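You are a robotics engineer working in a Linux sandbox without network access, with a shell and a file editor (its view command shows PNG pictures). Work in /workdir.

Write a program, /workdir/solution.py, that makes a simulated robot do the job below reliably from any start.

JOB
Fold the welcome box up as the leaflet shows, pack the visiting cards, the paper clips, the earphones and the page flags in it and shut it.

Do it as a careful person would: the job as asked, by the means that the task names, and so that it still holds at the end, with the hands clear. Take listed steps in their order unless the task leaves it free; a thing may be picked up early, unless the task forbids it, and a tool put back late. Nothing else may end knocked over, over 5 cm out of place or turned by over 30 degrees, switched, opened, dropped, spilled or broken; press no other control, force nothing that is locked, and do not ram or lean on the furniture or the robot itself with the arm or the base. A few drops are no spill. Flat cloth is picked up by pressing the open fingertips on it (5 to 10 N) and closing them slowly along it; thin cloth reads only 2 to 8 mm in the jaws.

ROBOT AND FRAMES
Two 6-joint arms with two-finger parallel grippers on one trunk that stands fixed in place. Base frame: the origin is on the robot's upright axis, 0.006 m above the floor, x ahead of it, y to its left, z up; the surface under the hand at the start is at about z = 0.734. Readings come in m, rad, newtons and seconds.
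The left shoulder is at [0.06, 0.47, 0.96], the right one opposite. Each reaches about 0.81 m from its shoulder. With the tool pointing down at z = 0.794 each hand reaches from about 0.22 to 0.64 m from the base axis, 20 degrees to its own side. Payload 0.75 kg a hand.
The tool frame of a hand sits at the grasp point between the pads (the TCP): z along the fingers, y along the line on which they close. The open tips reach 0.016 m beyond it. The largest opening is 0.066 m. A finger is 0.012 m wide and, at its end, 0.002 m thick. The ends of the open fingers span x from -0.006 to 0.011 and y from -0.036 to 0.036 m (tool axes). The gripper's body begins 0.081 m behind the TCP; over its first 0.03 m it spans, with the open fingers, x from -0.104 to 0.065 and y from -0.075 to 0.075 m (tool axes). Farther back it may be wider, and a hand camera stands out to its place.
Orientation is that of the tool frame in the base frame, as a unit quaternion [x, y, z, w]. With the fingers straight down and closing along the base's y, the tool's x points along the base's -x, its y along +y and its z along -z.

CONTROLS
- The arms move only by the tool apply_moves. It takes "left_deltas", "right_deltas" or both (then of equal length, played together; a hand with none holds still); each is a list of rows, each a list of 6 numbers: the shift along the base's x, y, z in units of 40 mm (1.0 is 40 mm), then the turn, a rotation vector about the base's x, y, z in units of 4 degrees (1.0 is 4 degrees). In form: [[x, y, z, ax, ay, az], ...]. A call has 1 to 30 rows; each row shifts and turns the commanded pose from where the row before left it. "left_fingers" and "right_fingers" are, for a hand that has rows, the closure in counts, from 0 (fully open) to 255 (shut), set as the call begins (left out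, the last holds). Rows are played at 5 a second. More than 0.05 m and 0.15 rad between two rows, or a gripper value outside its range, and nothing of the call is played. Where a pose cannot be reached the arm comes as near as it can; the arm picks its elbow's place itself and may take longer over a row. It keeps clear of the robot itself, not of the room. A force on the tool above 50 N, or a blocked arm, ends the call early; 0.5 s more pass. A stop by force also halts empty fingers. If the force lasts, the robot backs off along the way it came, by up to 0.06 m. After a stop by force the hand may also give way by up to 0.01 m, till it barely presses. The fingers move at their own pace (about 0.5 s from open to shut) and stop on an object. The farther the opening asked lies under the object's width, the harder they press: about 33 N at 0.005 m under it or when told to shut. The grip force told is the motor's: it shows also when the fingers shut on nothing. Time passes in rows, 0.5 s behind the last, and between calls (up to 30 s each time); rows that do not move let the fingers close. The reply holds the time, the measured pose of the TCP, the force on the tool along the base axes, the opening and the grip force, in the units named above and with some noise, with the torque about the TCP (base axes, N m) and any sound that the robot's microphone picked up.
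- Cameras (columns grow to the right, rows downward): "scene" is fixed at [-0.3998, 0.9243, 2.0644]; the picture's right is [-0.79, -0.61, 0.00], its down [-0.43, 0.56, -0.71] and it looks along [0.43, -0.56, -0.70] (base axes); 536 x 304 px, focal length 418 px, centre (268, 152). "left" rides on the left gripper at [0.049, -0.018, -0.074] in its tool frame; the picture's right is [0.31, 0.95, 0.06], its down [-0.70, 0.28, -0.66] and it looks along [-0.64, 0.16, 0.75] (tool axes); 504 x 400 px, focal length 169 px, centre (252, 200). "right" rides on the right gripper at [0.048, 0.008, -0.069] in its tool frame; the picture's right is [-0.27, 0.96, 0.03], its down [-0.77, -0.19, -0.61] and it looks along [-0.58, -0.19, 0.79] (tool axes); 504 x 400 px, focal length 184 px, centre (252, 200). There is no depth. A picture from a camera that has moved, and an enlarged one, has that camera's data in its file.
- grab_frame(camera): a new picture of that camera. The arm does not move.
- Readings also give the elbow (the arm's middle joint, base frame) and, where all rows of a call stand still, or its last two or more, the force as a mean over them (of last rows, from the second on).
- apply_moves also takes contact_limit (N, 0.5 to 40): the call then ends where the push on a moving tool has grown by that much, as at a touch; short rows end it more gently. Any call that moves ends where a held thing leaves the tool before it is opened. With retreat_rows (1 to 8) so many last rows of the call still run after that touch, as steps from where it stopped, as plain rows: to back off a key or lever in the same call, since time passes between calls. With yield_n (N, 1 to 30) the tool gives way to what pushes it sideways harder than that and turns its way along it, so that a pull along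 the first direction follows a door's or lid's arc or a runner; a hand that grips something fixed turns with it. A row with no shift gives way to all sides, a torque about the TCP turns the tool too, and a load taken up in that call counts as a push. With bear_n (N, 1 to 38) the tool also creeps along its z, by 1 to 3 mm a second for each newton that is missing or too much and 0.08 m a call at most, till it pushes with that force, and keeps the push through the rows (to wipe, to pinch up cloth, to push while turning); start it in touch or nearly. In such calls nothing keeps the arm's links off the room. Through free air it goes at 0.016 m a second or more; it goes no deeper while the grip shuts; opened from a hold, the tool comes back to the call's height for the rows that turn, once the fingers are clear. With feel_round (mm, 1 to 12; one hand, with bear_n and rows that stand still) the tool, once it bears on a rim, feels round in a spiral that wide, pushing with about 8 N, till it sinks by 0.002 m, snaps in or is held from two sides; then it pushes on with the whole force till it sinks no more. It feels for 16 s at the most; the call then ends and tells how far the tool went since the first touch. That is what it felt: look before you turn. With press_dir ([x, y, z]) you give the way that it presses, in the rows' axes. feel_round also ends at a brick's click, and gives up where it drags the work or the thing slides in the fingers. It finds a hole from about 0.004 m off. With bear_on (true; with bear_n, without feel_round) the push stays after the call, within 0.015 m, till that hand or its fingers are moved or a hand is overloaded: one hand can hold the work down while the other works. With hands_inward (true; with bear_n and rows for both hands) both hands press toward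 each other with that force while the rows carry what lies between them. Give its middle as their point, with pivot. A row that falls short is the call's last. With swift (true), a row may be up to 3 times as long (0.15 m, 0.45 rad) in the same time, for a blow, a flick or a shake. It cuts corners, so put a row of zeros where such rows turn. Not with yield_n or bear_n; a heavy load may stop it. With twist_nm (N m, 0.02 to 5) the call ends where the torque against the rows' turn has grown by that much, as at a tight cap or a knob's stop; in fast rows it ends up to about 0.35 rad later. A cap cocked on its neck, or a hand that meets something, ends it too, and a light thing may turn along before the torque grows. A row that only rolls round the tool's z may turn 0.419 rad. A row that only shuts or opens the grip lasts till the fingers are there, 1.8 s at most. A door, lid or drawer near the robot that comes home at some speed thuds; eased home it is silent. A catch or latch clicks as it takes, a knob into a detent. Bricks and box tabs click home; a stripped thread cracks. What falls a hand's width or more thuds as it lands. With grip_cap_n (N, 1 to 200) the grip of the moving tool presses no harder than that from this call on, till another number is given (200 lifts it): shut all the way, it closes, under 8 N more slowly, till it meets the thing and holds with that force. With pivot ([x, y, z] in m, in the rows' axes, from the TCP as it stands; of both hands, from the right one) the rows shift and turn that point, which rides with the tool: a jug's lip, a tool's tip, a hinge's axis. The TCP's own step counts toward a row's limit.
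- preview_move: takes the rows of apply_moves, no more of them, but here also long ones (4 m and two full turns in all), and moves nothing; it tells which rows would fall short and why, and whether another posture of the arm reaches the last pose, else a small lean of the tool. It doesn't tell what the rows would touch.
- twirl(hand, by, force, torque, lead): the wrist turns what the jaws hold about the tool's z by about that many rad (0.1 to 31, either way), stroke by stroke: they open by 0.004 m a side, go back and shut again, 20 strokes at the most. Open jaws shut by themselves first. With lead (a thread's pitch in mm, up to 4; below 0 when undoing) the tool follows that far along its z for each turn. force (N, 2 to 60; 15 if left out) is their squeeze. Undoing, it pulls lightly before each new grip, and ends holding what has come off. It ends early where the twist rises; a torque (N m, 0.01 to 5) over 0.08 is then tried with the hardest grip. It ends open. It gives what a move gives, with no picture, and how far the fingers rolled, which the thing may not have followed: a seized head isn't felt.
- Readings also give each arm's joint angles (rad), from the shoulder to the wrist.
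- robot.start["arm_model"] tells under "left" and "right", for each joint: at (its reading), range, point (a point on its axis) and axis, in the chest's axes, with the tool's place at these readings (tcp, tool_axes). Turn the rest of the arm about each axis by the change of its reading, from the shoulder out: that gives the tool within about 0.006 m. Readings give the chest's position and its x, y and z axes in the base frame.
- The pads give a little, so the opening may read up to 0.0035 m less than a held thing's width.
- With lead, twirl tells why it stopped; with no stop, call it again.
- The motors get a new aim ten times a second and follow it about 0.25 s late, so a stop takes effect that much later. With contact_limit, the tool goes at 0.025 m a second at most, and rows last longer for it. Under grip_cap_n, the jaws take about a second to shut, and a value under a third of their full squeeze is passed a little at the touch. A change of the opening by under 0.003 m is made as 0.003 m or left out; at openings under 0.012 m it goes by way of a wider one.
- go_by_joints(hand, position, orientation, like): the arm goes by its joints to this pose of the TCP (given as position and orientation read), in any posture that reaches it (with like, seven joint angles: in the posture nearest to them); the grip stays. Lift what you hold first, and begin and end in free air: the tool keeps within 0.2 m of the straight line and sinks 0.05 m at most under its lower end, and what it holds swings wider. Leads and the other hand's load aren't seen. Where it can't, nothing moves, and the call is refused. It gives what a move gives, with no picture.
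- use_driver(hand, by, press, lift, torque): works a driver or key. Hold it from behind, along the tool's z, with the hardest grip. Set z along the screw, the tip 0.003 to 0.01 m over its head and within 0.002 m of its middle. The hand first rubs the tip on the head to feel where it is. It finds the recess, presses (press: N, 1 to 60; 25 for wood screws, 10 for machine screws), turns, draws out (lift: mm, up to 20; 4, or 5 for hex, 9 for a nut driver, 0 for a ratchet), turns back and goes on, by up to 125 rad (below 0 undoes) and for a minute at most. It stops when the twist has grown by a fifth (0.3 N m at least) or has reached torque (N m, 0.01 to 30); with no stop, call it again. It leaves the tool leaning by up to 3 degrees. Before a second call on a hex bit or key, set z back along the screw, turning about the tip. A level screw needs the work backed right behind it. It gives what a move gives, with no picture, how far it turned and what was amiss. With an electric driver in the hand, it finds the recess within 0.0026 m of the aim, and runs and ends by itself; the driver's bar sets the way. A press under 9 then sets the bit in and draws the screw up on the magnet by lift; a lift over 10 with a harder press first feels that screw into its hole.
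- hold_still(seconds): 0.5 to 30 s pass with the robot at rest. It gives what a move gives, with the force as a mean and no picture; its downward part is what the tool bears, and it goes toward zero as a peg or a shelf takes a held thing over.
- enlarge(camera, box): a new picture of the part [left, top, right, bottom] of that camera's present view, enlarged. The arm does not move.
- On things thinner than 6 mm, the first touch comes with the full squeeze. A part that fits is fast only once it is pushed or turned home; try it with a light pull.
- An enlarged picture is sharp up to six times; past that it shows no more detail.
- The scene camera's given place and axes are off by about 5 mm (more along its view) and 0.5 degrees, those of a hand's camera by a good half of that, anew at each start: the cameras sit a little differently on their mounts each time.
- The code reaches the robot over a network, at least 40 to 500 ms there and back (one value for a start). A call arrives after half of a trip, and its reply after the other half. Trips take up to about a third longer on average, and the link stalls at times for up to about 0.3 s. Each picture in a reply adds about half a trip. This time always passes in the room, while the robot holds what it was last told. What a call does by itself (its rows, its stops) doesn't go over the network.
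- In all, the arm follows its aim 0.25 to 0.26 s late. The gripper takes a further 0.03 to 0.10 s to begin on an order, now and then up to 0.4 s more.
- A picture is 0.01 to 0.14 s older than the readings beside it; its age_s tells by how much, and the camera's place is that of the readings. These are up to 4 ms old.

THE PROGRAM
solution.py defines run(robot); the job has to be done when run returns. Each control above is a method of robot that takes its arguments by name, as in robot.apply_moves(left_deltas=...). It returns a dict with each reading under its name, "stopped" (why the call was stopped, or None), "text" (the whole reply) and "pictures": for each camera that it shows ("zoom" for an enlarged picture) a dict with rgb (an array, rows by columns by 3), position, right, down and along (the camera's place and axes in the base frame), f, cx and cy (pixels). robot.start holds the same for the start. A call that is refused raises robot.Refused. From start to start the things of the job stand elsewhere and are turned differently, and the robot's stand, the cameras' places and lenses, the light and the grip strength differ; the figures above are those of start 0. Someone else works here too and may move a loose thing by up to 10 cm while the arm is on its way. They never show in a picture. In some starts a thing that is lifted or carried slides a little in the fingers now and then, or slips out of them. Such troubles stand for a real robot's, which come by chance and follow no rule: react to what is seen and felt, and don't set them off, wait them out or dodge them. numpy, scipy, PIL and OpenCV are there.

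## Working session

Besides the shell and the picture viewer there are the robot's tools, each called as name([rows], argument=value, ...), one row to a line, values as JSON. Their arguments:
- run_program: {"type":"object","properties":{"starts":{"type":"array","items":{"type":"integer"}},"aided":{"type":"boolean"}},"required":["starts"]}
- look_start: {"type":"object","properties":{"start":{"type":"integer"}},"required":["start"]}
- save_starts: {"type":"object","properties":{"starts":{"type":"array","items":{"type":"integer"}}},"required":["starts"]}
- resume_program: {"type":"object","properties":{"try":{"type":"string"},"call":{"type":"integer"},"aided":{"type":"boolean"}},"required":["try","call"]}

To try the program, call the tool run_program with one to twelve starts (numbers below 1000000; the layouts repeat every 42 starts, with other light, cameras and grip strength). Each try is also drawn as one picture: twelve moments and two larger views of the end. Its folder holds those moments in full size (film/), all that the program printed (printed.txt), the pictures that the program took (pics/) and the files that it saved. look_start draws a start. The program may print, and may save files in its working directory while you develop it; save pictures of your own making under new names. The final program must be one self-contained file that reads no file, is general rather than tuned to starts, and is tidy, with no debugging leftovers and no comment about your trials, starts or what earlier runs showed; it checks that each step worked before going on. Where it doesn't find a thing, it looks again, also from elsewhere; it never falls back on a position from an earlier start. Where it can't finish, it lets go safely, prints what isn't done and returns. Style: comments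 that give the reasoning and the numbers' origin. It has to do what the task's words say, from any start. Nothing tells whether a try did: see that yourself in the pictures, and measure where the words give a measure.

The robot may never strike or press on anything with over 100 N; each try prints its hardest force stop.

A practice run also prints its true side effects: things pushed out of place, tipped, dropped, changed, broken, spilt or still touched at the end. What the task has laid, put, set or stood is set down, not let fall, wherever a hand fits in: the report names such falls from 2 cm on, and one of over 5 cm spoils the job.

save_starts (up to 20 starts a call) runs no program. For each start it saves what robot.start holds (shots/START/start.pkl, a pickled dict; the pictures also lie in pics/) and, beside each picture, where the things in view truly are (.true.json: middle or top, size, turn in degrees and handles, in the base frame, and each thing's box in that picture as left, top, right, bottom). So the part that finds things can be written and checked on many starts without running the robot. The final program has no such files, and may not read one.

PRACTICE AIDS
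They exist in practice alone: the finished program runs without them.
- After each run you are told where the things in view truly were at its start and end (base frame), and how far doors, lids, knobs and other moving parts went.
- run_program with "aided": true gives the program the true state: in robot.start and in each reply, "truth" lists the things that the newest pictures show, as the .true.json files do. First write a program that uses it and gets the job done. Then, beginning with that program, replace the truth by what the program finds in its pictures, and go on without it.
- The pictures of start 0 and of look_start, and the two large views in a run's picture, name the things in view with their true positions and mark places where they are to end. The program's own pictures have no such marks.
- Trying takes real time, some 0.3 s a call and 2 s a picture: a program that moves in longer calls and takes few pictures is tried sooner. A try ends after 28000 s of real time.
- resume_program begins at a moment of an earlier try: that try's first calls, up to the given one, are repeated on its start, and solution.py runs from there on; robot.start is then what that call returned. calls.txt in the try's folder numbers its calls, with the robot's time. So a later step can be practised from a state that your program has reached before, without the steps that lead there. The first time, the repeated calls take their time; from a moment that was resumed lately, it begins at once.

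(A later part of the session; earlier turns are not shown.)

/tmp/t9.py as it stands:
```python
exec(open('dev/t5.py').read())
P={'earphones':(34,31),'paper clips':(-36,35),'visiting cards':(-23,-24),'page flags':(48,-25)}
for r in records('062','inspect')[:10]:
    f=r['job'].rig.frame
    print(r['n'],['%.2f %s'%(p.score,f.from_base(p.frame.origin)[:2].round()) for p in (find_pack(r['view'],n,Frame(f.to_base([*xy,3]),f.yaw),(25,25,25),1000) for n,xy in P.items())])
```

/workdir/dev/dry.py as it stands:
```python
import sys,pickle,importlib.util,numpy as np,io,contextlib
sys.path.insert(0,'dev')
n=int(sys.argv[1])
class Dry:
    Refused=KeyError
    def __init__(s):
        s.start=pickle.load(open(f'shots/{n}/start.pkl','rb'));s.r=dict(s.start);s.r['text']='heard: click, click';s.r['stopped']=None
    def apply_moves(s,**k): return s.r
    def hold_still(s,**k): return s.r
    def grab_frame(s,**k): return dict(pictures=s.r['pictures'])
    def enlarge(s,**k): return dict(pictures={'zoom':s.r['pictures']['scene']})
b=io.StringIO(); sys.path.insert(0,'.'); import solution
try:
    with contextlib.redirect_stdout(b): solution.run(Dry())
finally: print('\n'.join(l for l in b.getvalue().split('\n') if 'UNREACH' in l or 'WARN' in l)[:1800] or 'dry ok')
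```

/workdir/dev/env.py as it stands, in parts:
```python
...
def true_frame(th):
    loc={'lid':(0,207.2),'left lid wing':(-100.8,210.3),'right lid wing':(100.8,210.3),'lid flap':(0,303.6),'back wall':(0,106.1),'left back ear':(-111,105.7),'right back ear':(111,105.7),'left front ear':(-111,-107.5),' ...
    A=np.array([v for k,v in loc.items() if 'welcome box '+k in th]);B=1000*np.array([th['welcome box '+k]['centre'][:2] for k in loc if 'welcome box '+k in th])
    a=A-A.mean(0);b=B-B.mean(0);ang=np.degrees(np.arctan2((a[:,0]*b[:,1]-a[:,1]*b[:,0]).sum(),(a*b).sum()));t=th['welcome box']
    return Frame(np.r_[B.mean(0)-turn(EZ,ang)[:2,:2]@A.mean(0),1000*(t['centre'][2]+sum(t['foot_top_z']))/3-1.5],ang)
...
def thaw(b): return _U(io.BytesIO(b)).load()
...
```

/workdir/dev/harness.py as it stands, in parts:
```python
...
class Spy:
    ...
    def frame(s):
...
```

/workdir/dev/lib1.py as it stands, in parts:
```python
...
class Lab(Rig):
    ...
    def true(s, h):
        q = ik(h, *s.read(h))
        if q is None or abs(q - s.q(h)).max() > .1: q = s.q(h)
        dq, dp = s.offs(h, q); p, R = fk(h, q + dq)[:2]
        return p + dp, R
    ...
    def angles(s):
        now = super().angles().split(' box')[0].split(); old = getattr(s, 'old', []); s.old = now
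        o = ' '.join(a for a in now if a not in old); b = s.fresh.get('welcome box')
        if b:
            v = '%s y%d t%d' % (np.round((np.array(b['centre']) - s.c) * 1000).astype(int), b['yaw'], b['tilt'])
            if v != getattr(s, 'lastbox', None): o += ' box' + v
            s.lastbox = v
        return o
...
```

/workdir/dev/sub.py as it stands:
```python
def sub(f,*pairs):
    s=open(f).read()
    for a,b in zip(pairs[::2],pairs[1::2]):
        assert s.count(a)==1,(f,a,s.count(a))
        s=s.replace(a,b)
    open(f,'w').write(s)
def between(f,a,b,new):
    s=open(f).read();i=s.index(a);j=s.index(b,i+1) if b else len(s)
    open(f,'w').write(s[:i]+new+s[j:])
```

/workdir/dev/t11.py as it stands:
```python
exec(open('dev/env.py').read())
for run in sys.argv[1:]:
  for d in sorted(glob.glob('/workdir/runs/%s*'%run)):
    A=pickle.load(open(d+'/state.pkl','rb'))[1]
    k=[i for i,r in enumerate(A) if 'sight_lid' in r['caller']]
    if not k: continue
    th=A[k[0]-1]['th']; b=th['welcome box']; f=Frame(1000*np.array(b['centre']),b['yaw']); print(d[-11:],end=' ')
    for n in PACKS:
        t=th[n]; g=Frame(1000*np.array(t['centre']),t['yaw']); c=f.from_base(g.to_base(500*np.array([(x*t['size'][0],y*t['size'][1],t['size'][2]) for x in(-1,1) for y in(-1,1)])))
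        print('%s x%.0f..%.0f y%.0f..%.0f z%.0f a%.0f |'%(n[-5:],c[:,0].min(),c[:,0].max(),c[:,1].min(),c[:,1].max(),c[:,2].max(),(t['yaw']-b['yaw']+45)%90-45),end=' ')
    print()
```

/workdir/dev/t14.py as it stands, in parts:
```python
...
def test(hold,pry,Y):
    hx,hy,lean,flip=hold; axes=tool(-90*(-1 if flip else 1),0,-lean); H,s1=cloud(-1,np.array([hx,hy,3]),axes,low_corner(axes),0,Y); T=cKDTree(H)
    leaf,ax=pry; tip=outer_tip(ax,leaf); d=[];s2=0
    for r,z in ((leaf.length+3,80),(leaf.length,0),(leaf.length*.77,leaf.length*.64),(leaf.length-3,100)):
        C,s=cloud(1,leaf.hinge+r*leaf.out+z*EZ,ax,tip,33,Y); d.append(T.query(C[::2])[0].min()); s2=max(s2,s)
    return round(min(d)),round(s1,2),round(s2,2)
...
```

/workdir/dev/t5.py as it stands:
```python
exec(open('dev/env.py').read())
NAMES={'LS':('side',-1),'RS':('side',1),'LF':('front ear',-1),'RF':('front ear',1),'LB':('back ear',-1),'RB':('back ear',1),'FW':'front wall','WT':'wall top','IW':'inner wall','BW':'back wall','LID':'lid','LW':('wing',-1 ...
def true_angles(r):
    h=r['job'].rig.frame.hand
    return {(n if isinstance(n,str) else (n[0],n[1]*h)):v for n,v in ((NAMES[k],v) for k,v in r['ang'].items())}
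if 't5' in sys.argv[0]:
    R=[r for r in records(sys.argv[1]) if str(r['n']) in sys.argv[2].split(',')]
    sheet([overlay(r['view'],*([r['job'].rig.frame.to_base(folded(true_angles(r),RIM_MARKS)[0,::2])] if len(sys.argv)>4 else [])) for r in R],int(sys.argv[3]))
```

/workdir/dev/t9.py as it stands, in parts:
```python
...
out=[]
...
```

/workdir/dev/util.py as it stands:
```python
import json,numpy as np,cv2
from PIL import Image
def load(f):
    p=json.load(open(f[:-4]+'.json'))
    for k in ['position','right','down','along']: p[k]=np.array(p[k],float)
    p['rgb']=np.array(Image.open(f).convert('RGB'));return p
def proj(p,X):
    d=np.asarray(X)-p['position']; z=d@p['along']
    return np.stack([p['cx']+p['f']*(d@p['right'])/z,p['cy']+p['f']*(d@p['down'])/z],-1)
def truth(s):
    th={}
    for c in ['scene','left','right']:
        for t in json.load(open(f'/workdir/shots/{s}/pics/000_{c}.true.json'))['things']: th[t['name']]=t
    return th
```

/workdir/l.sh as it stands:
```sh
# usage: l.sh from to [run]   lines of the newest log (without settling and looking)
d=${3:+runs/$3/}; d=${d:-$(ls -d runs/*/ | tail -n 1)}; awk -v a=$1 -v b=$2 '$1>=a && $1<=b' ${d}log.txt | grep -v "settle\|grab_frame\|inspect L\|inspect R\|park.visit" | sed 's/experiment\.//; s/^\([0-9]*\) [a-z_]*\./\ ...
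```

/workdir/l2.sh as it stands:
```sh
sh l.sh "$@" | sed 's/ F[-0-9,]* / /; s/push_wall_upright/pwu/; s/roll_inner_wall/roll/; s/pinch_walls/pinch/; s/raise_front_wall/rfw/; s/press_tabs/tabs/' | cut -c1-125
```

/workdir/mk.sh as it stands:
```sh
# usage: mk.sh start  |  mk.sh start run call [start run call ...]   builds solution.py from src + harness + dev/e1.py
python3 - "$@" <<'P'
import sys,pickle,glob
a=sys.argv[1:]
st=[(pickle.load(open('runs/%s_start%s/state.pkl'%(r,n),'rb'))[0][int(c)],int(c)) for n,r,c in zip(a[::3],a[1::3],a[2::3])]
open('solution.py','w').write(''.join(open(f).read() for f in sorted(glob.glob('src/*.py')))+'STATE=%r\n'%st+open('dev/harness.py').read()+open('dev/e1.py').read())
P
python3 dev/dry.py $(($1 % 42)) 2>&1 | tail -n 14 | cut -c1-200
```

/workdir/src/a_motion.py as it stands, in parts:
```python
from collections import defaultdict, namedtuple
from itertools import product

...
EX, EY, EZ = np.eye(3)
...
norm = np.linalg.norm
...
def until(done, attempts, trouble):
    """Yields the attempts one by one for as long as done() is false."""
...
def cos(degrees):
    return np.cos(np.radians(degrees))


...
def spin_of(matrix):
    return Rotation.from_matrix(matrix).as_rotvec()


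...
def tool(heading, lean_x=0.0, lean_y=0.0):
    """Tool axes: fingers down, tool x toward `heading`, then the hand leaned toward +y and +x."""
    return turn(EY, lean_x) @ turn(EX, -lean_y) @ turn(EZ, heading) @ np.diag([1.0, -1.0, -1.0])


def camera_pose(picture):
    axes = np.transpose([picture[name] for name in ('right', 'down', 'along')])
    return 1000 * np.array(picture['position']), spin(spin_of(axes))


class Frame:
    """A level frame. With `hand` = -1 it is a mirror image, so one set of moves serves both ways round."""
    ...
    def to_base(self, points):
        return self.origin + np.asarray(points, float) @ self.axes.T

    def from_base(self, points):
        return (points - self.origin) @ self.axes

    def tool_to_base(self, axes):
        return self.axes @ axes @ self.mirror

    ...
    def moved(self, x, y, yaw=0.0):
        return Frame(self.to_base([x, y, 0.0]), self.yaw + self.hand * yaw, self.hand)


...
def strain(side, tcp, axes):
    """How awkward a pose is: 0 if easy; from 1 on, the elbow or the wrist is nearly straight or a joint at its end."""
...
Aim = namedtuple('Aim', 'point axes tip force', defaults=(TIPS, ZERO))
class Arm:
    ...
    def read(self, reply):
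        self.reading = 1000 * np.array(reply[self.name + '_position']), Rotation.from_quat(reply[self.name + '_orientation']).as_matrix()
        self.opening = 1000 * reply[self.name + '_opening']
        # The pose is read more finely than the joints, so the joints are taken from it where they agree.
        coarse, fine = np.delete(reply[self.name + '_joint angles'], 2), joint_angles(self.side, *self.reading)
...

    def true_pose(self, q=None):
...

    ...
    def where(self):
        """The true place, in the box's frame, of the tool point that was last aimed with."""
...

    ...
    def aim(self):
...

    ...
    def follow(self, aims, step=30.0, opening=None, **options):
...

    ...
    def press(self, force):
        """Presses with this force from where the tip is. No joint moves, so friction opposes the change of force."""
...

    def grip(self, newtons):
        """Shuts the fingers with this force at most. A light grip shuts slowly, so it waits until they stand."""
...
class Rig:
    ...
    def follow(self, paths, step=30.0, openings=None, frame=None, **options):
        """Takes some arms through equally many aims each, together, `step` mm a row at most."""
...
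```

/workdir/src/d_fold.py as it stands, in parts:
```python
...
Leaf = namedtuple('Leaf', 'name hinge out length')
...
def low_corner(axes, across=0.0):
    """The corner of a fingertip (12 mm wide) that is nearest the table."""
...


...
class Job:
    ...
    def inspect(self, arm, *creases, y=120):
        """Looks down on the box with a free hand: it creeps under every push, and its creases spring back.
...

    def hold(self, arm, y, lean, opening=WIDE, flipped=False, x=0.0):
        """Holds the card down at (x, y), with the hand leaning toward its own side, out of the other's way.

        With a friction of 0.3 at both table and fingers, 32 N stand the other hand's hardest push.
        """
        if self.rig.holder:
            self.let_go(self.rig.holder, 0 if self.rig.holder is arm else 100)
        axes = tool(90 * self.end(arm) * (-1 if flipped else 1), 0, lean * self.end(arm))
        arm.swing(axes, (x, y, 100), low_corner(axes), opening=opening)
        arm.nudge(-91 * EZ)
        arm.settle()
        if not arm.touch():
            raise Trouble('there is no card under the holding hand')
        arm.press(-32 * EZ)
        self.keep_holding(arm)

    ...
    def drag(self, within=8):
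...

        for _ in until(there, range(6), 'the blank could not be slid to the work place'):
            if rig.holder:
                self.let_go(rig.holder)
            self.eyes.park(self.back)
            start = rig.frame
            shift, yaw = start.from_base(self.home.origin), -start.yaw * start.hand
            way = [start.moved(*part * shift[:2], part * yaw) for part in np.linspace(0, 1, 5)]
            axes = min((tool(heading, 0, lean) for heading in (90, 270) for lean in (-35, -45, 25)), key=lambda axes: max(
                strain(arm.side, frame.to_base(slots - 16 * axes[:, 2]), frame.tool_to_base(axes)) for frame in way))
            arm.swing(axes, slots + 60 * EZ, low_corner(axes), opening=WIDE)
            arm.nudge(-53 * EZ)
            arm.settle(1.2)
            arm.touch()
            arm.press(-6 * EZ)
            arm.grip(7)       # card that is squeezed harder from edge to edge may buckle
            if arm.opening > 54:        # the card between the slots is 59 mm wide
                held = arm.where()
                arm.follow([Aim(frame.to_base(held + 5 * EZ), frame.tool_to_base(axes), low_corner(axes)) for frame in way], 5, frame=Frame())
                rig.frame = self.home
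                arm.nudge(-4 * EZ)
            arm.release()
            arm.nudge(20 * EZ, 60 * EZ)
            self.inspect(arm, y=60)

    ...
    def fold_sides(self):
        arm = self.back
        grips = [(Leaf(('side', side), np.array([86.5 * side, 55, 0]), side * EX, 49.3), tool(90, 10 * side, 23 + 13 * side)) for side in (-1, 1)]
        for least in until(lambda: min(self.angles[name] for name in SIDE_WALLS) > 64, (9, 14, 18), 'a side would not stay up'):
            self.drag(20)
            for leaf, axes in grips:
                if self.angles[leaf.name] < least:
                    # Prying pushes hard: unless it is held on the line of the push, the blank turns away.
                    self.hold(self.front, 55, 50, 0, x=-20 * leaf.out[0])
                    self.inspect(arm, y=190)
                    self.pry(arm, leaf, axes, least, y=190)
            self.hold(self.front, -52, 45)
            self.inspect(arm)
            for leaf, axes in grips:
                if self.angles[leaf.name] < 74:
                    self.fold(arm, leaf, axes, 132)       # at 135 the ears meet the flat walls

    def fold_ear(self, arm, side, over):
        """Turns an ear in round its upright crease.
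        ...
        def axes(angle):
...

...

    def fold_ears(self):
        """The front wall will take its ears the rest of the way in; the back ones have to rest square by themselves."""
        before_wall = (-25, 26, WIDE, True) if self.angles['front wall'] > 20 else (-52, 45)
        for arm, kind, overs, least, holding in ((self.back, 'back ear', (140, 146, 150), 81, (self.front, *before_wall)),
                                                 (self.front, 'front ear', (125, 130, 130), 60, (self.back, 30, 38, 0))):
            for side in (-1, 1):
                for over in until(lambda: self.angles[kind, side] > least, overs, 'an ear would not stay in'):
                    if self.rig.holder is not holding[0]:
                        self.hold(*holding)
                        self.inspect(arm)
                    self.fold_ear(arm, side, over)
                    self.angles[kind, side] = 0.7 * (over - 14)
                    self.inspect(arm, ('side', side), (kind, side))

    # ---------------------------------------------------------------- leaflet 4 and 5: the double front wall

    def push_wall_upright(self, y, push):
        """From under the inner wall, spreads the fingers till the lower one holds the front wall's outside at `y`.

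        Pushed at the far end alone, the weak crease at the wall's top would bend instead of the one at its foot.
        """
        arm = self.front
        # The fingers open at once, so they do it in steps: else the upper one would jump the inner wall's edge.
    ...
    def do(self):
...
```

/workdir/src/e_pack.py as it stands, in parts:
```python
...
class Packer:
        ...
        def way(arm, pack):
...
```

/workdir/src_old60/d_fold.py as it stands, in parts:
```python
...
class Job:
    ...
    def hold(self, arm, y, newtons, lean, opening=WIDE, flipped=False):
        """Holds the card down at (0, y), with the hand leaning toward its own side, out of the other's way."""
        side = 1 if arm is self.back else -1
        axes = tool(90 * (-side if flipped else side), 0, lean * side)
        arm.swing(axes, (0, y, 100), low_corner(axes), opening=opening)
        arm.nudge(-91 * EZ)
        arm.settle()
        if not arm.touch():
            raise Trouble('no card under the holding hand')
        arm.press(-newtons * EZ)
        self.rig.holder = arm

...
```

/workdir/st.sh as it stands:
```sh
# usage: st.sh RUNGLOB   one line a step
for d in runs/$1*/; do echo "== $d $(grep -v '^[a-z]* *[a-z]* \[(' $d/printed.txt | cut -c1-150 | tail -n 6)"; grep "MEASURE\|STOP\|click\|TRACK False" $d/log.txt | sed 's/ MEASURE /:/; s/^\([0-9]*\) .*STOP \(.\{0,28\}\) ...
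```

```bash
cd /workdir && grep "drag\|TRACK" runs/073_start8/log.txt | grep "w[0-5]\|TRACK\|tilt" | sed 's/attempt.//' | cut -c1-120 | head -24; grep "take.grasp.* w\|carry.* w" runs/073_start8/log.txt | cut -c1-100 | head
```

```text
191 drag R -2,-71,1.9 e-2,0,-3 f0,0,-6 F-5,-1,-8 w0.7  
192 drag R -2,-71,1.9 e-2,0,-3 f0,0,-6 F-5,-1,-8 w0.7  
199 TRACK True err 1,-1,0.2 at 404,-81,18 t418
207 drag R 2,-76,2.3 e0,-1,-4 f0,0,-6 F-1,0,-12 w0.0  
208 drag R 2,-76,2.3 e0,-1,-4 f0,0,-6 F-3,-1,-12 w0.0  
215 TRACK True err 1,-1,0.3 at 404,-81,18 t456
224 drag R 0,-76,2.7 e-3,-1,-4 f0,0,-6 F5,0,-9 w0.0  
225 drag R 0,-76,2.8 e-3,-1,-4 f0,0,-6 F4,1,-10 w0.0  
232 TRACK True err 1,-1,0.2 at 404,-81,18 t495
240 drag R -1,-77,2.7 e-3,-2,-3 f0,0,-6 F2,-1,-9 w0.0  
241 drag R 0,-77,2.4 e-2,-2,-4 f0,0,-6 F-1,0,-9 w0.0  
248 TRACK True err 1,-1,0.3 at 404,-81,18 t533
256 drag R 1,-76,2.2 e0,-1,-3 f0,0,-6 F-4,-1,-11 w0.3  
257 drag R 1,-76,2.1 e0,-1,-3 f0,0,-6 F-4,-1,-11 w0.3  
264 TRACK True err 1,-1,0.3 at 404,-81,18 t571
271 drag R 0,-76,2.4 e0,0,-2 f0,0,-6 F-3,-1,-10 w0.7  
272 drag R 0,-77,2.4 e0,0,-2 f0,0,-6 F-4,-1,-9 w0.7  
279 TRACK True err 1,-1,0.2 at 404,-81,18 t608
291 TRACK True err 1,-1,0.3 at 404,-81,18 t629
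300 drag R 2,-76,1.5 e-1,-1,-3 f0,0,-6 F-1,-1,-11 w0.0  
301 drag R 2,-76,1.5 e-1,-1,-3 f0,0,-6 F-2,0,-10 w0.0  
308 TRACK True err 1,-1,0.3 at 404,-81,18 t668
318 drag R -1,-77,1.1 e-2,-2,-4 f0,0,-6 F1,-1,-8 w0.0  
319 drag R -1,-77,1.1 e-2,-2,-4 f0,0,-6 F2,-1,-8 w0.0  
66 take.grasp L 75,407,39.5 e0,1,-0 F-1,0,-3 w66.1  
70 take.grasp L 74,405,9.9 e-2,-1,-2 F-1,0,-3 w57.0  
71 take.grasp L 74,405,9.9 e-2,-1,-2 F-1,0,-4 w57.0  
81 move.carry L 215,468,13.3 e1,1,3 F2,-1,-1 w61.2  
105 take.grasp L 184,376,41.5 e3,1,1 F-1,2,-4 w66.1  
111 take.grasp L 179,375,11.9 e-1,-1,-0 F3,-1,-3 w46.5  
112 take.grasp L 179,375,11.9 e-1,-1,-0 F3,-2,-2 w46.5  
122 move.carry L 107,460,10.1 e1,0,0 F-2,1,0 w50.8  
146 take.grasp R -101,-217,40.3 e-1,1,0 F-1,-1,-2 w58.1  
152 take.grasp R -98,-217,12.4 e1,1,0 F-2,0,-4 w42.3  
```

```bash
cd /workdir && cat > dev/t15.py <<'EOF'
exec(open('dev/env.py').read())
for run,a,b in zip(*[iter(sys.argv[1:])]*3):
  S=pickle.load(open(glob.glob('/workdir/runs/%s'%run)[0]+'/state.pkl','rb'))[0]; old=None; print(run,end=' ')
  for n in sorted(S):
    if int(a)<=n<=int(b):
        h=thaw(S[n]).rig.holder
        if h:
            o='%.0f,%.0f,%.0f f%.0f'%(*h.where(),h.aim().force[0])
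            if o!=old: print('%d:'%n,o,'tw%s'%np.degrees(spin_of(h.true_pose()[1]@h.axes.T)).round(0).astype(int).tolist(),end=' | ')
            old=o
  print()
EOF
python3 dev/t15.py 073_start1 203 222 073_start4 126 165 072_start1 150 210 072_start4 120 172; sh l2.sh 148 165 073_start4 | cut -c1-100 | grep "f1\|f7\|box"
```

```text
073_start1 204: 24,57,4 f0 tw[0, 0, -1] | 214: -1,69,4 f-6 tw[0, 2, 2] | 216: -20,77,4 f-10 tw[1, 3, 4] | 217: 20,58,4 f0 tw[0, 1, -1] | 
073_start4 127: 27,56,4 f0 tw[0, -1, -2] | 131: 27,56,3 f0 tw[0, -1, -2] | 138: 3,68,4 f-6 tw[0, 0, 2] | 139: 3,69,4 f-6 tw[1, 0, 1] | 140: -19,78,4 f-10 tw[1, 2, 4] | 141: 25,57,4 f0 tw[0, -1, -1] | 146: 22,57,4 f0 tw[0, -1, -1] | 153: -1,69,4 f-6 tw[0, 0, 1] | 155: -22,78,4 f-10 tw[0, 2, 4] | 156: 20,57,4 f0 tw[0, 0, -1] | 157: 21,57,4 f0 tw[0, -1, -1] | 161: 10,56,4 f0 tw[0, -1, -1] | 
072_start1 156: -0,31,4 f0 tw[0, 0, 0] | 159: -1,30,4 f0 tw[0, 0, 0] | 166: -2,29,4 f-6 tw[0, 0, 0] | 168: -3,28,5 f-12 tw[0, 1, 1] | 169: -3,29,4 f0 tw[0, 0, 0] | 180: -3,29,4 f-6 tw[0, 0, 0] | 182: -4,26,5 f-14 tw[0, 1, 1] | 183: -13,33,4 f0 tw[0, 0, 1] | 188: -5,25,4 f0 tw[0, 0, 1] | 197: -5,26,4 f6 tw[0, 0, 1] | 198: -5,27,4 f6 tw[0, 0, 1] | 199: -6,27,4 f6 tw[0, 0, 1] | 200: -6,28,4 f12 tw[0, 0, 0] | 201: -6,29,4 f12 tw[0, 0, 0] | 204: -2,25,4 f0 tw[0, 0, 0] | 209: 2,23,4 f0 tw[0, 0, 0] | 
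072_start4 121: 1,32,3 f0 tw[0, 0, 0] | 129: 2,32,3 f0 tw[0, 0, 0] | 130: 1,32,3 f0 tw[0, 0, -1] | 131: 1,32,4 f-6 tw[0, 0, 0] | 133: -3,31,4 f-12 tw[0, 1, 1] | 134: -5,32,3 f0 tw[0, 0, 1] | 135: -4,32,3 f0 tw[0, 0, 1] | 136: -4,33,4 f0 tw[0, 0, 1] | 139: -5,32,4 f0 tw[0, 0, 1] | 140: -4,32,4 f0 tw[0, 0, 1] | 146: -4,32,4 f-6 tw[0, 0, 0] | 147: -5,32,4 f-6 tw[0, 0, 0] | 148: -9,32,4 f-14 tw[0, 1, 2] | 149: -8,33,3 f0 tw[0, 0, 1] | 150: -8,34,3 f0 tw[0, 0, 1] | 151: -7,34,4 f0 tw[0, 0, 1] | 154: -9,33,4 f0 tw[0, 0, 1] | 155: -8,33,4 f0 tw[0, 0, 1] | 160: -4,34,4 f6 tw[0, 0, -1] | 161: -5,35,4 f6 tw[0, 0, -1] | 163: 5,33,4 f12 tw[0, -1, -3] | 164: 14,27,4 f12 tw[0, -1, -4] | 166: 13,25,4 f0 tw[0, 0, -3] | 168: 12,25,4 f0 tw[1, 0, -3] | 171: 24,23,4 f0 tw[1, 0, -3] | 172: 24,22,4 f0 tw[1, 0, -3] | 
153 pry L -135,57,-1.1 e3,2,0 f7,0,-4 
154 give_way L -135,57,-1.1 e0,2,0 f7,0,-4 box-3,7,0 
155 pry L -131,55,-0.7 e4,0,1 f17,0,-2 box1,7,1 
156 pry L -127,54,32.7 e2,-1,1 LS8 box10,8,3 
162 pry L -138,57,79.9 e-1,2,-0 w66.0 box-4,7,1 
```

```bash
cd /workdir && sed -i "s/f%.0f'%(\*h.where(),h.aim().force\[0\])/f%.0f,%.0f'%(*h.where(),*h.aim().force[:2])/; s/,'tw%s'%np.degrees.*tolist(),end/,end/" dev/t15.py; python3 dev/t15.py 072_start1 280 335 072_start10 280 330 072_start10 486 512
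```

```text
072_start1 280: 1,30,3 f0,0 | 281: 4,34,3 f0,0 | 306: 4,33,3 f0,0 | 313: 4,34,3 f-0,-6 | 314: 4,34,3 f0,-6 | 315: 4,34,2 f-0,-8 | 316: 4,34,3 f-0,-8 | 317: 5,34,3 f0,0 | 318: 4,35,3 f0,0 | 322: 4,33,3 f0,0 | 327: 4,34,3 f0,-2 | 328: 4,34,3 f-0,-2 | 332: 4,34,3 f0,-5 | 334: 4,34,3 f0,0 | 
072_start10 281: 2,28,3 f0,0 | 282: 3,32,3 f0,0 | 293: 3,31,3 f0,0 | 304: 2,31,3 f0,0 | 308: 3,31,3 f0,0 | 309: 2,31,3 f0,0 | 310: 2,31,3 f-0,-6 | 312: 2,31,3 f-0,-8 | 313: 3,31,3 f0,0 | 322: 3,32,3 f-0,-2 | 327: 3,31,3 f0,-5 | 329: 3,32,3 f0,0 | 
072_start10 491: 1,156,3 f0,0 | 495: 2,155,3 f0,0 | 504: 2,154,3 f6,0 | 505: 1,155,3 f6,0 | 506: 0,155,3 f6,0 | 509: -1,157,3 f12,0 | 510: -2,157,3 f12,-0 | 511: -3,157,3 f12,-0 | 512: 0,158,3 f12,-0 | 
```

```bash
cd /workdir && sh l.sh 183 193 073_start8 | cut -c1-100;  sh l.sh 320 420 073_start8 | grep "drag.*w[0-5]\|press\|STOP\|TRACK" | cut -c1-100 | head -22; cat > /tmp/t.py <<'EOF'
exec(open('dev/env.py').read())
S=pickle.load(open('runs/073_start8/state.pkl','rb'))[0]
for n in (190,):
    j=thaw(S[n]); a=j.front; print(a.aim().axes.round(2).tolist(), a.q.round(2).tolist(), a.true_pose()[0], j.rig.frame.origin)
for n in range(20):
    st=pickle.load(open('shots/%d/start.pkl'%n,'rb')); o=[]
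    for nm in ('left','right'):
        R=Rotation.from_quat(st[nm+'_orientation']).as_matrix(); o.append(((camera_pose(st['pictures'][nm])[0]-1000*np.array(st[nm+'_position']))@R).round().astype(int).tolist())
    print(n,o,end='; ')
EOF
python3 /tmp/t.py
```

```text
183 drag R 0,-74,60.9 e0,1,-0 F7,1,-3 w66.1 
184 drag R -2,-73,6.7 e-2,2,-1 F6,2,-2 
189 touch R 0,-71,5.2 e0,4,6 F4,0,-7 
190 press R 1,-71,3.0 e0,0,-2 f0,0,-6 F-7,-2,-7 
191 drag R -2,-71,1.9 e-2,0,-3 f0,0,-6 F-5,-1,-8 w0.7 
192 drag R -2,-71,1.9 e-2,0,-3 f0,0,-6 F-5,-1,-8 w0.7 
193 drag R -3,-71,2.9 e-3,0,-2 F-1,-1,-4 w66.1 
326 TRACK True err 1,-1,0.3 at 404,-81,18 t710
333 press R 1,-77,2.0 e0,-2,-2 f0,0,-6 F0,-2,-8 
334 drag R 0,-77,1.1 e-1,-2,-3 f0,0,-6 F1,-1,-8 w0.0 box0,1,0 
335 drag R 0,-77,1.1 e-1,-2,-3 f0,0,-6 F1,0,-9 w0.0 
342 TRACK True err 2,-0,0.5 at 406,-80,19 t748
349 press R 2,-76,0.4 e1,-1,-2 f0,0,-6 F0,0,-9 
350 drag R 2,-76,0.2 e1,-1,-3 f0,0,-6 F-3,-1,-13 w57.4 box2,1,0 
351 drag R 2,-76,0.2 e1,-1,-3 f0,0,-6 F-4,-1,-12 w57.4 box2,1,1 
352 drag R 1,-67,6.6 e-3,-71,1 F-4,0,0 box1,1,0 STOP stopped in row 4 (right hand): the held thing l
364 TRACK True err 1,-1,0.3 at 407,-80,19 t796
373 press R 2,-74,0.4 e1,0,-2 f0,0,-6 F-2,-1,-9 
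374 drag R 1,-74,-0.7 e0,0,-3 f0,0,-6 F-2,-1,-8 w57.4 box0,2,0 
375 drag R 1,-74,-0.7 e0,0,-3 f0,0,-6 F-1,0,-9 w57.4 
384 TRACK True err 2,-0,0.2 at 407,2,1 t841
389 press R 21,56,3.6 e0,0,-1 f0,0,-32 F-3,-3,-32 
393 TRACK True err 2,-0,0.3 at 407,2,1 t863
408 TRACK True err 1,-0,0.5 at 435,5,2 t898
420 TRACK True err 2,-0,0.3 at 436,5,2 t926
[[-0.0, 1.0, -0.0], [0.71, 0.0, 0.71], [0.71, 0.0, -0.71]] [0.42, 0.78, 1.64, 1.01, 0.96, 0.97] [ 429.2 -156.1  765.2] [403.7 -80.5 747.9]
0 [[48, -17, -75], [47, 8, -70]]; 1 [[51, -10, -71], [49, 10, -71]]; 2 [[48, -13, -72], [49, 8, -73]]; 3 [[52, -8, -74], [52, 16, -75]]; 4 [[51, -19, -74], [47, 16, -72]]; 5 [[54, -10, -75], [52, 18, -74]]; 6 [[48, -9, -74], [50, 17, -70]]; 7 [[57, -13, -75], [47, 17, -71]]; 8 [[50, -17, -73], [51, 12, -73]]; 9 [[56, -15, -75], [45, 10, -72]]; 10 [[46, -15, -70], [48, 14, -76]]; 11 [[46, -12, -70], [50, 16, -70]]; 12 [[49, -8, -71], [47, 19, -76]]; 13 [[53, -19, -71], [55, 14, -74]]; 14 [[55, -9, -72], [47, 10, -74]]; 15 [[52, -18, -70], [52, 16, -71]]; 16 [[52, -17, -69], [45, 9, -70]]; 17 [[51, -14, -70], [51, 8, -74]]; 18 [[53, -12, -72], [56, 9, -74]]; 19 [[51, -16, -71], [47, 8, -71]]; 
```

```bash
cd /workdir && cat > /tmp/t.py <<'EOF'
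__name__='x'
exec(open('dev/t14.py').read())
for side in (1,-1):
    for hold in ((-25*side,55,40,0),(-25*side,55,38,1),(-25*side,45,38,0),(-25*side,45,38,1)):
      print('side',side,hold,[(l,test(hold,(Leaf(0,np.array([86.5*side,55,0]),side*EX,49.3),tool(90,10*side,l)),0)) for l in (23+13*side,)])
slots=np.array([0,-75.3,1])
for n in range(20):
    th=truth(n) if 0 else None
    t=json.load(open(glob.glob('shots/%d/pics/*scene*.true.json'%n)[0])); t=t['things'] if isinstance(t,dict) else t
    f=true_frame({x['name']:x for x in t}); hand=1 if cos(f.yaw)>0 else -1; start=Frame(f.origin,(f.yaw+90)%180-90,hand); home=Frame([406,0,f.origin[2]],0,hand)
    shift,yaw=start.from_base(home.origin),-start.yaw*hand; way=[start.moved(*p*shift[:2],p*yaw) for p in np.linspace(0,1,5)]
    r=sorted((round(float(max(strain(-hand,fr.to_base(slots-16*tool(h,0,l)[:,2]),fr.tool_to_base(tool(h,0,l))) for fr in way)),2),h,l) for h in (90,270) for l in (-36,-25,25))
    print(n,r[:2],end='; ')
EOF
python3 /tmp/t.py | sed 's/np.float64//g'
```

```text
side 1 (-25, 55, 40, 0) [(36, (38, (0.1), (0.02)))]
side 1 (-25, 55, 38, 1) [(36, (36, (0.09), (0.02)))]
side 1 (-25, 45, 38, 0) [(36, (44, (0.09), (0.02)))]
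side 1 (-25, 45, 38, 1) [(36, (43, (0.1), (0.02)))]
side -1 (25, 55, 40, 0) [(10, (17, (0.01), (0.07)))]
side -1 (25, 55, 38, 1) [(10, (16, (0.01), (0.07)))]
side -1 (25, 45, 38, 0) [(10, (24, (0.01), (0.07)))]
side -1 (25, 45, 38, 1) [(10, (25, (0.01), (0.07)))]
0 [(0.21, 90, -36), (0.22, 270, -36)]; 1 [(0.03, 90, -25), (0.03, 270, -25)]; 2 [(0.04, 90, -25), (0.04, 270, -25)]; 3 [(0.15, 90, -25), (0.15, 270, -25)]; 4 [(0.03, 90, -25), (0.03, 270, -25)]; 5 [(0.07, 90, -36), (0.07, 270, -36)]; 6 [(0.1, 90, -36), (0.1, 270, -36)]; 7 [(0.03, 90, -25), (0.03, 270, -25)]; 8 [(0.03, 90, -25), (0.03, 270, -25)]; 9 [(0.03, 90, -25), (0.03, 270, -25)]; 10 [(0.03, 90, -25), (0.03, 270, -25)]; 11 [(0.03, 90, -25), (0.03, 270, -25)]; 12 [(0.33, 90, -25), (0.33, 270, -25)]; 13 [(0.04, 90, -25), (0.04, 270, -25)]; 14 [(0.05, 90, -25), (0.05, 270, -25)]; 15 [(0.04, 90, -25), (0.04, 270, -25)]; 16 [(0.16, 90, -25), (0.16, 270, -25)]; 17 [(0.12, 90, -36), (0.12, 270, -36)]; 18 [(0.04, 90, -25), (0.04, 270, -25)]; 19 [(0.06, 90, -36), (0.06, 90, -25)]; 
```

```bash
cd /workdir && cat > /tmp/ed.py <<'EOF'
exec(open('dev/sub.py').read())
A,B,C,D,E=['src/%s.py'%n for n in ('a_motion','b_vision','c_eyes','d_fold','e_pack')]
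sub(D,'''flipped=False, x=0.0):''','''flipped=False, x=0.0, newtons=32):''','''arm.press(-32 * EZ)''','''arm.press(-newtons * EZ)''',
'''        With a friction of 0.3 at both''','''        Leaned by 50 degrees, or by 45 if `flipped`, it would rest on a camera instead of its fingertips.
        With a friction of 0.3 at both''',
'''self.hold(self.front, 55, 50, 0, x=-20 * leaf.out[0])''','''self.hold(self.front, 50, 40, 0, x=-25 * leaf.out[0])''',
'''self.hold(self.front, -52, 45)''','''self.hold(self.front, -52, 45, newtons=24)''',
'''for lean in (-35, -45, 25)''','''for lean in (-36, -25, 25)''',
'''            arm.grip(7)       # card that is squeezed harder from edge to edge may buckle
''','''            arm.grip(12)      # squeezed hard from edge to edge, card may buckle
''',
'''                arm.follow([Aim(frame.to_base(held + 5 * EZ), frame.tool_to_base(axes), low_corner(axes)) for frame in way], 5, frame=Frame())
                rig.frame = self.home
''','''                with suppress(Trouble):     # if the blank slips out, the look afterwards shows where it lies
                    arm.follow([Aim(frame.to_base(held + 5 * EZ), frame.tool_to_base(axes), low_corner(axes)) for frame in way], 5, frame=Frame())
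                rig.frame = min(way[::-1], key=lambda frame: norm(frame.to_base(held) - start.to_base(arm.where())))
''')
between(D,'    def fold_ears(self):','    # ---------------------------------------------------------------- leaflet 4','''    def hold_for_ears(self, arm):
        if arm is self.front:
            self.hold(self.back, 30, 38, 0)
        elif self.angles['front wall'] < 20:
            self.hold(self.front, -52, 45, newtons=24)
        else:       # over the raised front wall the hand has to stand steeper
            self.hold(self.front, -25, 26, flipped=True)
        self.inspect(arm)

    def fold_ears(self):
        """The front wall will take its ears the rest of the way in; the back ones have to rest square by themselves."""
        for arm, kind, overs, least in ((self.back, 'back ear', (140, 146, 150), 81), (self.front, 'front ear', (125, 130, 130), 60)):
            for side in (-1, 1):
                for over in until(lambda: self.angles[kind, side] > least, overs, 'an ear would not stay in'):
                    if self.rig.holder in (None, arm):
                        self.hold_for_ears(arm)
                    self.fold_ear(arm, side, over)
                    self.angles[kind, side] = 0.7 * (over - 14)
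                    self.inspect(arm, ('side', side), (kind, side))

''')
sub(A,'from itertools import','from contextlib import suppress\nfrom itertools import')
EOF
python3 /tmp/ed.py
cat > dev/e1.py <<'EOF'
def experiment(job):
    if job.home: job.look = job.make_room = lambda: 0
    job.do()
EOF
for s in 1 4 8 10; do grep -B1 -m1 "fold_sides.hold" runs/073_start$s/log.txt | head -1 | cut -c1-80; done
```

```text
197 TRACK True err -3,-1,0.1 at 410,-1,-0 t390
121 TRACK True err 4,-7,-0.3 at 405,1,0 t225
384 TRACK True err 2,-0,0.2 at 407,2,1 t841
162 TRACK True err -6,2,0.6 at 407,-1,0 t375
```

```bash
cd /workdir && sh mk.sh 1
```

```text
WARN 106 fold_sides.fold hands 8 table 15 platform 95 [-64, 55, 32] [0, -52, 3]
```

run_program(starts=[1,4], aided=true)

```text
start 1: the program ran to its end; ended at 2070 s after 900 calls; force stops 0; side effects: none; picture: runs/074_start1/film.png
truly, at the start (base frame, m): welcome box middle [0.441, -0.162, 0.751], turned 1.0 degrees; visiting cards middle [0.315, 0.353, 0.76], turned -79.0 degrees; welcome box inside top [0.441, -0.16, 0.752], turned 1.0 degrees; paper clips middle [0.443, 0.285, 0.759], turned 178.0 degrees; earphones middle [0.325, -0.422, 0.76], turned -61.0 degrees; page flags middle [0.612, -0.426, 0.758], turned -3.0 degrees; welcome box front wall middle [0.443, -0.268, 0.751], turned to -0.0 degrees (shut 90.0, open 0.0); welcome box wall top middle [0.444, -0.296, 0.751], turned to -0.0 degrees (shut 90.0, open 0.0); welcome box inner wall middle [0.444, -0.324, 0.751], turned to 0.0 degrees (shut 90.0, open 0.0); welcome box left front ear middle [0.332, -0.272, 0.751], turned to -0.0 degrees (shut 90.0, open 0.0); welcome box left side middle [0.33, -0.164, 0.751], turned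 to 0.0 degrees (shut 90.0, open 0.0); welcome box right front ear middle [0.554, -0.267, 0.751], turned to -0.0 degrees (shut 90.0, open 0.0); welcome box right side middle [0.552, -0.16, 0.751], turned to 0.0 degrees (shut 90.0, open 0.0); welcome box back wall middle [0.438, -0.056, 0.751], turned to -0.0 degrees (shut 90.0, open 0.0); welcome box left back ear middle [0.327, -0.059, 0.751], turned to 0.0 degrees (shut 90.0, open 0.0); welcome box left lid wing middle [0.335, 0.046, 0.751], turned to 0.0 degrees (shut 90.0, open 0.0)
truly, at the end (base frame, m): welcome box middle [0.406, 0.005, 0.751], turned -1.0 degrees; visiting cards middle [0.431, 0.038, 0.763], turned 179.0 degrees; welcome box inside top [0.406, 0.007, 0.752], turned -1.0 degrees; paper clips middle [0.373, -0.024, 0.762], turned -2.0 degrees; earphones middle [0.439, -0.022, 0.763], turned 179.0 degrees; page flags middle [0.364, 0.035, 0.761], turned 89.0 degrees; fuse carrier middle [0.393, 0.483, 0.77], turned -84.0 degrees; fuse block middle [0.393, 0.483, 0.759], turned -84.0 degrees; fuse module middle [0.43, 0.574, 0.767], turned -114.0 degrees; end block middle [0.317, 0.63, 0.764], turned -46.0 degrees; mains module middle [0.588, 0.555, 0.767], turned -79.0 degrees; welcome box back wall middle [0.408, 0.088, 0.775], turned to 87.4 degrees (shut 90.0, open 0.0); welcome box wall top middle [0.405, -0.073, 0.8], turned to 90.3 degrees (shut 90.0, open 0.0); welcome box left back ear middle [0.35, 0.085, 0.775], turned to 89.5 degrees (shut 90.0, open 0.0); welcome box front wall middle [0.405, -0.076, 0.775], turned to 89.4 degrees (shut 90.0, open 0.0); welcome box right back ear middle [0.467, 0.083, 0.775], turned to 89.4 degrees (shut 90.0, open 0.0)
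truly, parts that move: welcome box front wall turns from 90 (shut) to 0 (open) degrees: -0 at the start, -0 to 92.6 on the way, 89.4 at the end; welcome box wall top turns from 90 (shut) to 0 (open) degrees: -0 at the start, -0 to 97.6 on the way, 90.3 at the end; welcome box inner wall turns from 90 (shut) to 0 (open) degrees: 0 at the start, -1.1 to 110.8 on the way, 88.8 at the end; welcome box left front ear turns from 90 (shut) to 0 (open) degrees: -0 at the start, -9.2 to 130.8 on the way, 89.6 at the end; welcome box left side turns from 90 (shut) to 0 (open) degrees: 0 at the start, 0 to 132.2 on the way, 90.9 at the end; welcome box right front ear turns from 90 (shut) to 0 (open) degrees: -0 at the start, -1.2 to 130.4 on the way, 89.6 at the end; welcome box right side turns from 90 (shut) to 0 (open) degrees: 0 at the start, 0 to 126.8 on the way, 89.4 at the end; welcome box back wall turns from 90 (shut) to 0 (open) degrees: -0 at the start, -0.4 to 90.6 on the way, 87.4 at the end
The box is folded, packed and shut.

start 4: the program ran to its end; ended at 2127 s after 963 calls; force stops 0; side effects: strip white1 was pushed out of place; picture: runs/074_start4/film.png
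truly, at the start (base frame, m): welcome box middle [0.453, -0.041, 0.744], turned 26.0 degrees; visiting cards middle [0.399, 0.454, 0.753], turned -116.0 degrees; welcome box inside top [0.452, -0.039, 0.746], turned 26.0 degrees; paper clips middle [0.368, -0.39, 0.753], turned 179.0 degrees; earphones middle [0.419, 0.292, 0.754], turned 122.0 degrees; page flags middle [0.619, -0.403, 0.752], turned 95.0 degrees; welcome box left front ear middle [0.399, -0.186, 0.744], turned to -0.0 degrees (shut 90.0, open 0.0); welcome box wall top middle [0.511, -0.162, 0.744], turned to -0.0 degrees (shut 90.0, open 0.0); welcome box inner wall middle [0.523, -0.187, 0.744], turned to 0.0 degrees (shut 90.0, open 0.0); welcome box front wall middle [0.499, -0.137, 0.744], turned to -0.0 degrees (shut 90.0, open 0.0); welcome box left side middle [0.353, -0.089, 0.744], turned to 0.0 degrees (shut 90.0, open 0.0); welcome box lid middle [0.363, 0.146, 0.744], turned to 0.0 degrees (shut 90.0, open 0.0); welcome box left lid wing middle [0.271, 0.105, 0.744], turned to 0.0 degrees (shut 90.0, open 0.0); welcome box lid flap middle [0.321, 0.233, 0.744], turned to 0.0 degrees (shut 90.0, open 0.0); welcome box back wall middle [0.407, 0.055, 0.744], turned to -0.0 degrees (shut 90.0, open 0.0); welcome box left back ear middle [0.307, 0.006, 0.744], turned to 0.0 degrees (shut 90.0, open 0.0)
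truly, at the end (base frame, m): welcome box middle [0.403, 0.001, 0.744], turned 1.0 degrees; visiting cards middle [0.399, 0.454, 0.753], turned -116.0 degrees; welcome box inside top [0.403, 0.002, 0.746], turned 1.0 degrees; paper clips middle [0.368, 0.048, 0.756], turned 1.0 degrees; earphones middle [0.435, 0.045, 0.757], turned -180.0 degrees; fuse carrier middle [0.315, 0.573, 0.764], turned -89.0 degrees; fuse module middle [0.44, 0.586, 0.761], turned -120.0 degrees; fuse block middle [0.315, 0.573, 0.753], turned -89.0 degrees; end block middle [0.323, 0.65, 0.758], turned -100.0 degrees; welcome box wall top middle [0.404, -0.078, 0.793], turned to 89.1 degrees (shut 90.0, open 0.0); welcome box front wall middle [0.404, -0.081, 0.769], turned to 89.4 degrees (shut 90.0, open 0.0); welcome box inner wall middle [0.404, -0.074, 0.769], turned to 90.0 degrees (shut 90.0, open 0.0); welcome box back wall middle [0.402, 0.082, 0.769], turned to 90.2 degrees (shut 90.0, open 0.0); welcome box left back ear middle [0.342, 0.078, 0.769], turned to 89.7 degrees (shut 90.0, open 0.0); mains module middle [0.554, 0.682, 0.761], turned -93.0 degrees; welcome box right back ear middle [0.461, 0.08, 0.769], turned to 89.7 degrees (shut 90.0, open 0.0)
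truly, parts that move: welcome box left front ear turns from 90 (shut) to 0 (open) degrees: -0 at the start, -7.4 to 129.3 on the way, 89.6 at the end; welcome box wall top turns from 90 (shut) to 0 (open) degrees: -0 at the start, -0.6 to 93.9 on the way, 89.1 at the end; welcome box inner wall turns from 90 (shut) to 0 (open) degrees: 0 at the start, -0.5 to 111.6 on the way, 90 at the end; welcome box front wall turns from 90 (shut) to 0 (open) degrees: -0 at the start, -0 to 93.2 on the way, 89.4 at the end; welcome box left side turns from 90 (shut) to 0 (open) degrees: 0 at the start, 0 to 131.7 on the way, 89.4 at the end; welcome box lid turns from 90 (shut) to 0 (open) degrees: 0 at the start, -1.2 to 91.9 on the way, 91.9 at the end; welcome box left lid wing turns from 90 (shut) to 0 (open) degrees: 0 at the start, 0 to 154 on the way, 92.1 at the end; welcome box lid flap turns from 90 (shut) to 0 (open) degrees: 0 at the start, 0 to 122.7 on the way, 88.3 at the end
Trouble: the looks at the blank do not agree
The box is folded, packed and shut.
```

```bash
cd /workdir && sh st.sh 074 | cut -c1-900; grep "PACK cards" runs/074_start4/log.txt | cut -c1-80; python3 dev/t11.py 074; grep "survey.*grab" runs/074_start4/log.txt | cut -d' ' -f1 | tr '\n' ' '
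```

```text
== runs/074_start1/ The box is folded, packed and shut.
151:STOP(stopped in row 13 (right han) 202:LS=15/17 230:RS=24/24 252:LS=78/78 269:RS=74/75 280:LS=74/74 280:LB=84/86 291:RS=72/72 291:RB=86/87 313:LS=74/75 313:LF=76/78 327:RS=72/72 327:RF=78/77 342:WT=11/11 361:FW=53/53 366:LB=84/86 366:RB=86/87 408:STOP(stopped in row 4 (right hand) 424:click click 446:LB=80/83 446:RB=80/81 456:RB=88/89 467:LB=86/89 500:BW=40/41 LID=2/-0 546:RW=29/27 573:LW=15/15 600:RW=92/93 612:LW=86/88 626:FL=23/20 640:FL=68/72 680:BW=37/42 LID=4/0 694:BW=35/42 LID=6/0 834 TRACK False err -3,-1,0.6 at 406,13,-1 t1886 892:BW=85/90 LID=92/93 
== runs/074_start4/ Trouble: the looks at the blank do not agree
The box is folded, packed and shut.
197:LS=8/9 211:LS=37/35 236:RS=17/16 261:LS=76/78 277:RS=78/77 289:LS=72/74 289:LB=84/85 301:RS=72/73 301:RB=86/87 322:LS=74/74 322:LF=76/77 336:RS=74/74 336:RF=78/78 352:WT=4/-1 366:WT=13/3 384:FW=51/53 389:LB=84/85 389:RB=86/87 450:click click 483:LB=82/85 483:RB=86/87 493:RB=88/89 503:LB=86/89 538:BW=39/90 LID=2/-0 584:RW=12/12 611:LW=1/3 626:LW=34/33 651:RW=90/91 664:LW=86/92 678:FL=31/32 691:FL=70/73 732:BW=38/90 LID=5/0 745:BW=39/41 LID=1/0 955:BW=88/90 LID=90/92 
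841 PACK cards 2/20 0.27 err 19,16,-3 size 0,-0
841 PACK cards 1/4 0.34 err 20,15,-4 size -0,-3
841 PACK cards 1/130 0.20 err 41,16,-36 size -1,15
841 PACK cards 1/130 0.28 err 37,22,-28 size -0,8
846 PACK cards 2/20 0.20 err 17,-24,2 size 10,-2
846 PACK cards 1/4 0.25 err 13,-27,1 size 2,-5
846 PACK cards 1/130 0.63 err 7,-7,0 size -1,0
846 PACK cards 1/130 0.24 err 40,12,-40 size 4,12
851 PACK cards 2/20 0.26 err 19,16,-3 size 0,-2
851 PACK cards 1/4 0.35 err 19,16,-3 size -1,-2
851 PACK cards 1/130 0.19 err 37,21,-28 size -0,5
851 PACK cards 1/130 0.28 err 36,22,-27 size -1,3
856 PACK cards 2/20 0.39 err 125,101,-32 size -3,-0
856 PACK cards 1/4 0.43 err 124,100,-29 size -2,-2
885 PACK cards 1/25 0.30 err -4,-479,25 size -3,-5
885 PACK cards 1/25 0.64 err -16,-479,24 size -3,7
914 PACK cards 1/25 0.34 err -14,-483,25 size -3,14
914 PACK cards 1/25 0.64 err -14,-484,26 size -2,5
/074_start1 cards x-20..67 y6..59 z22 a0 | flags x-67..-20 y-1..57 z18 a1 | hones x0..66 y-51..-4 z22 a0 | clips x-64..-1 y-53..-11 z20 a0 | 
/074_start4 cards x-48..38 y399..501 z19 a-26 | flags x23..67 y-49..5 z20 a1 | hones x0..66 y19..66 z24 a0 | clips x-63..-5 y26..66 z22 a0 | 
104 106 108 111 113 115 142 144 146 149 151 153 747 749 751 754 756 758 
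```

```bash
cd /workdir && awk '$1>=835 && $1<=915' runs/074_start4/log.txt | grep grab | cut -d' ' -f1 | tr '\n' ' '; python3 dev/t5.py 074_start4 747,749,751,839,841,844,854,856,885 3
```

```text
839 841 844 846 849 851 854 856 869 883 885 887 889 898 912 914 
```

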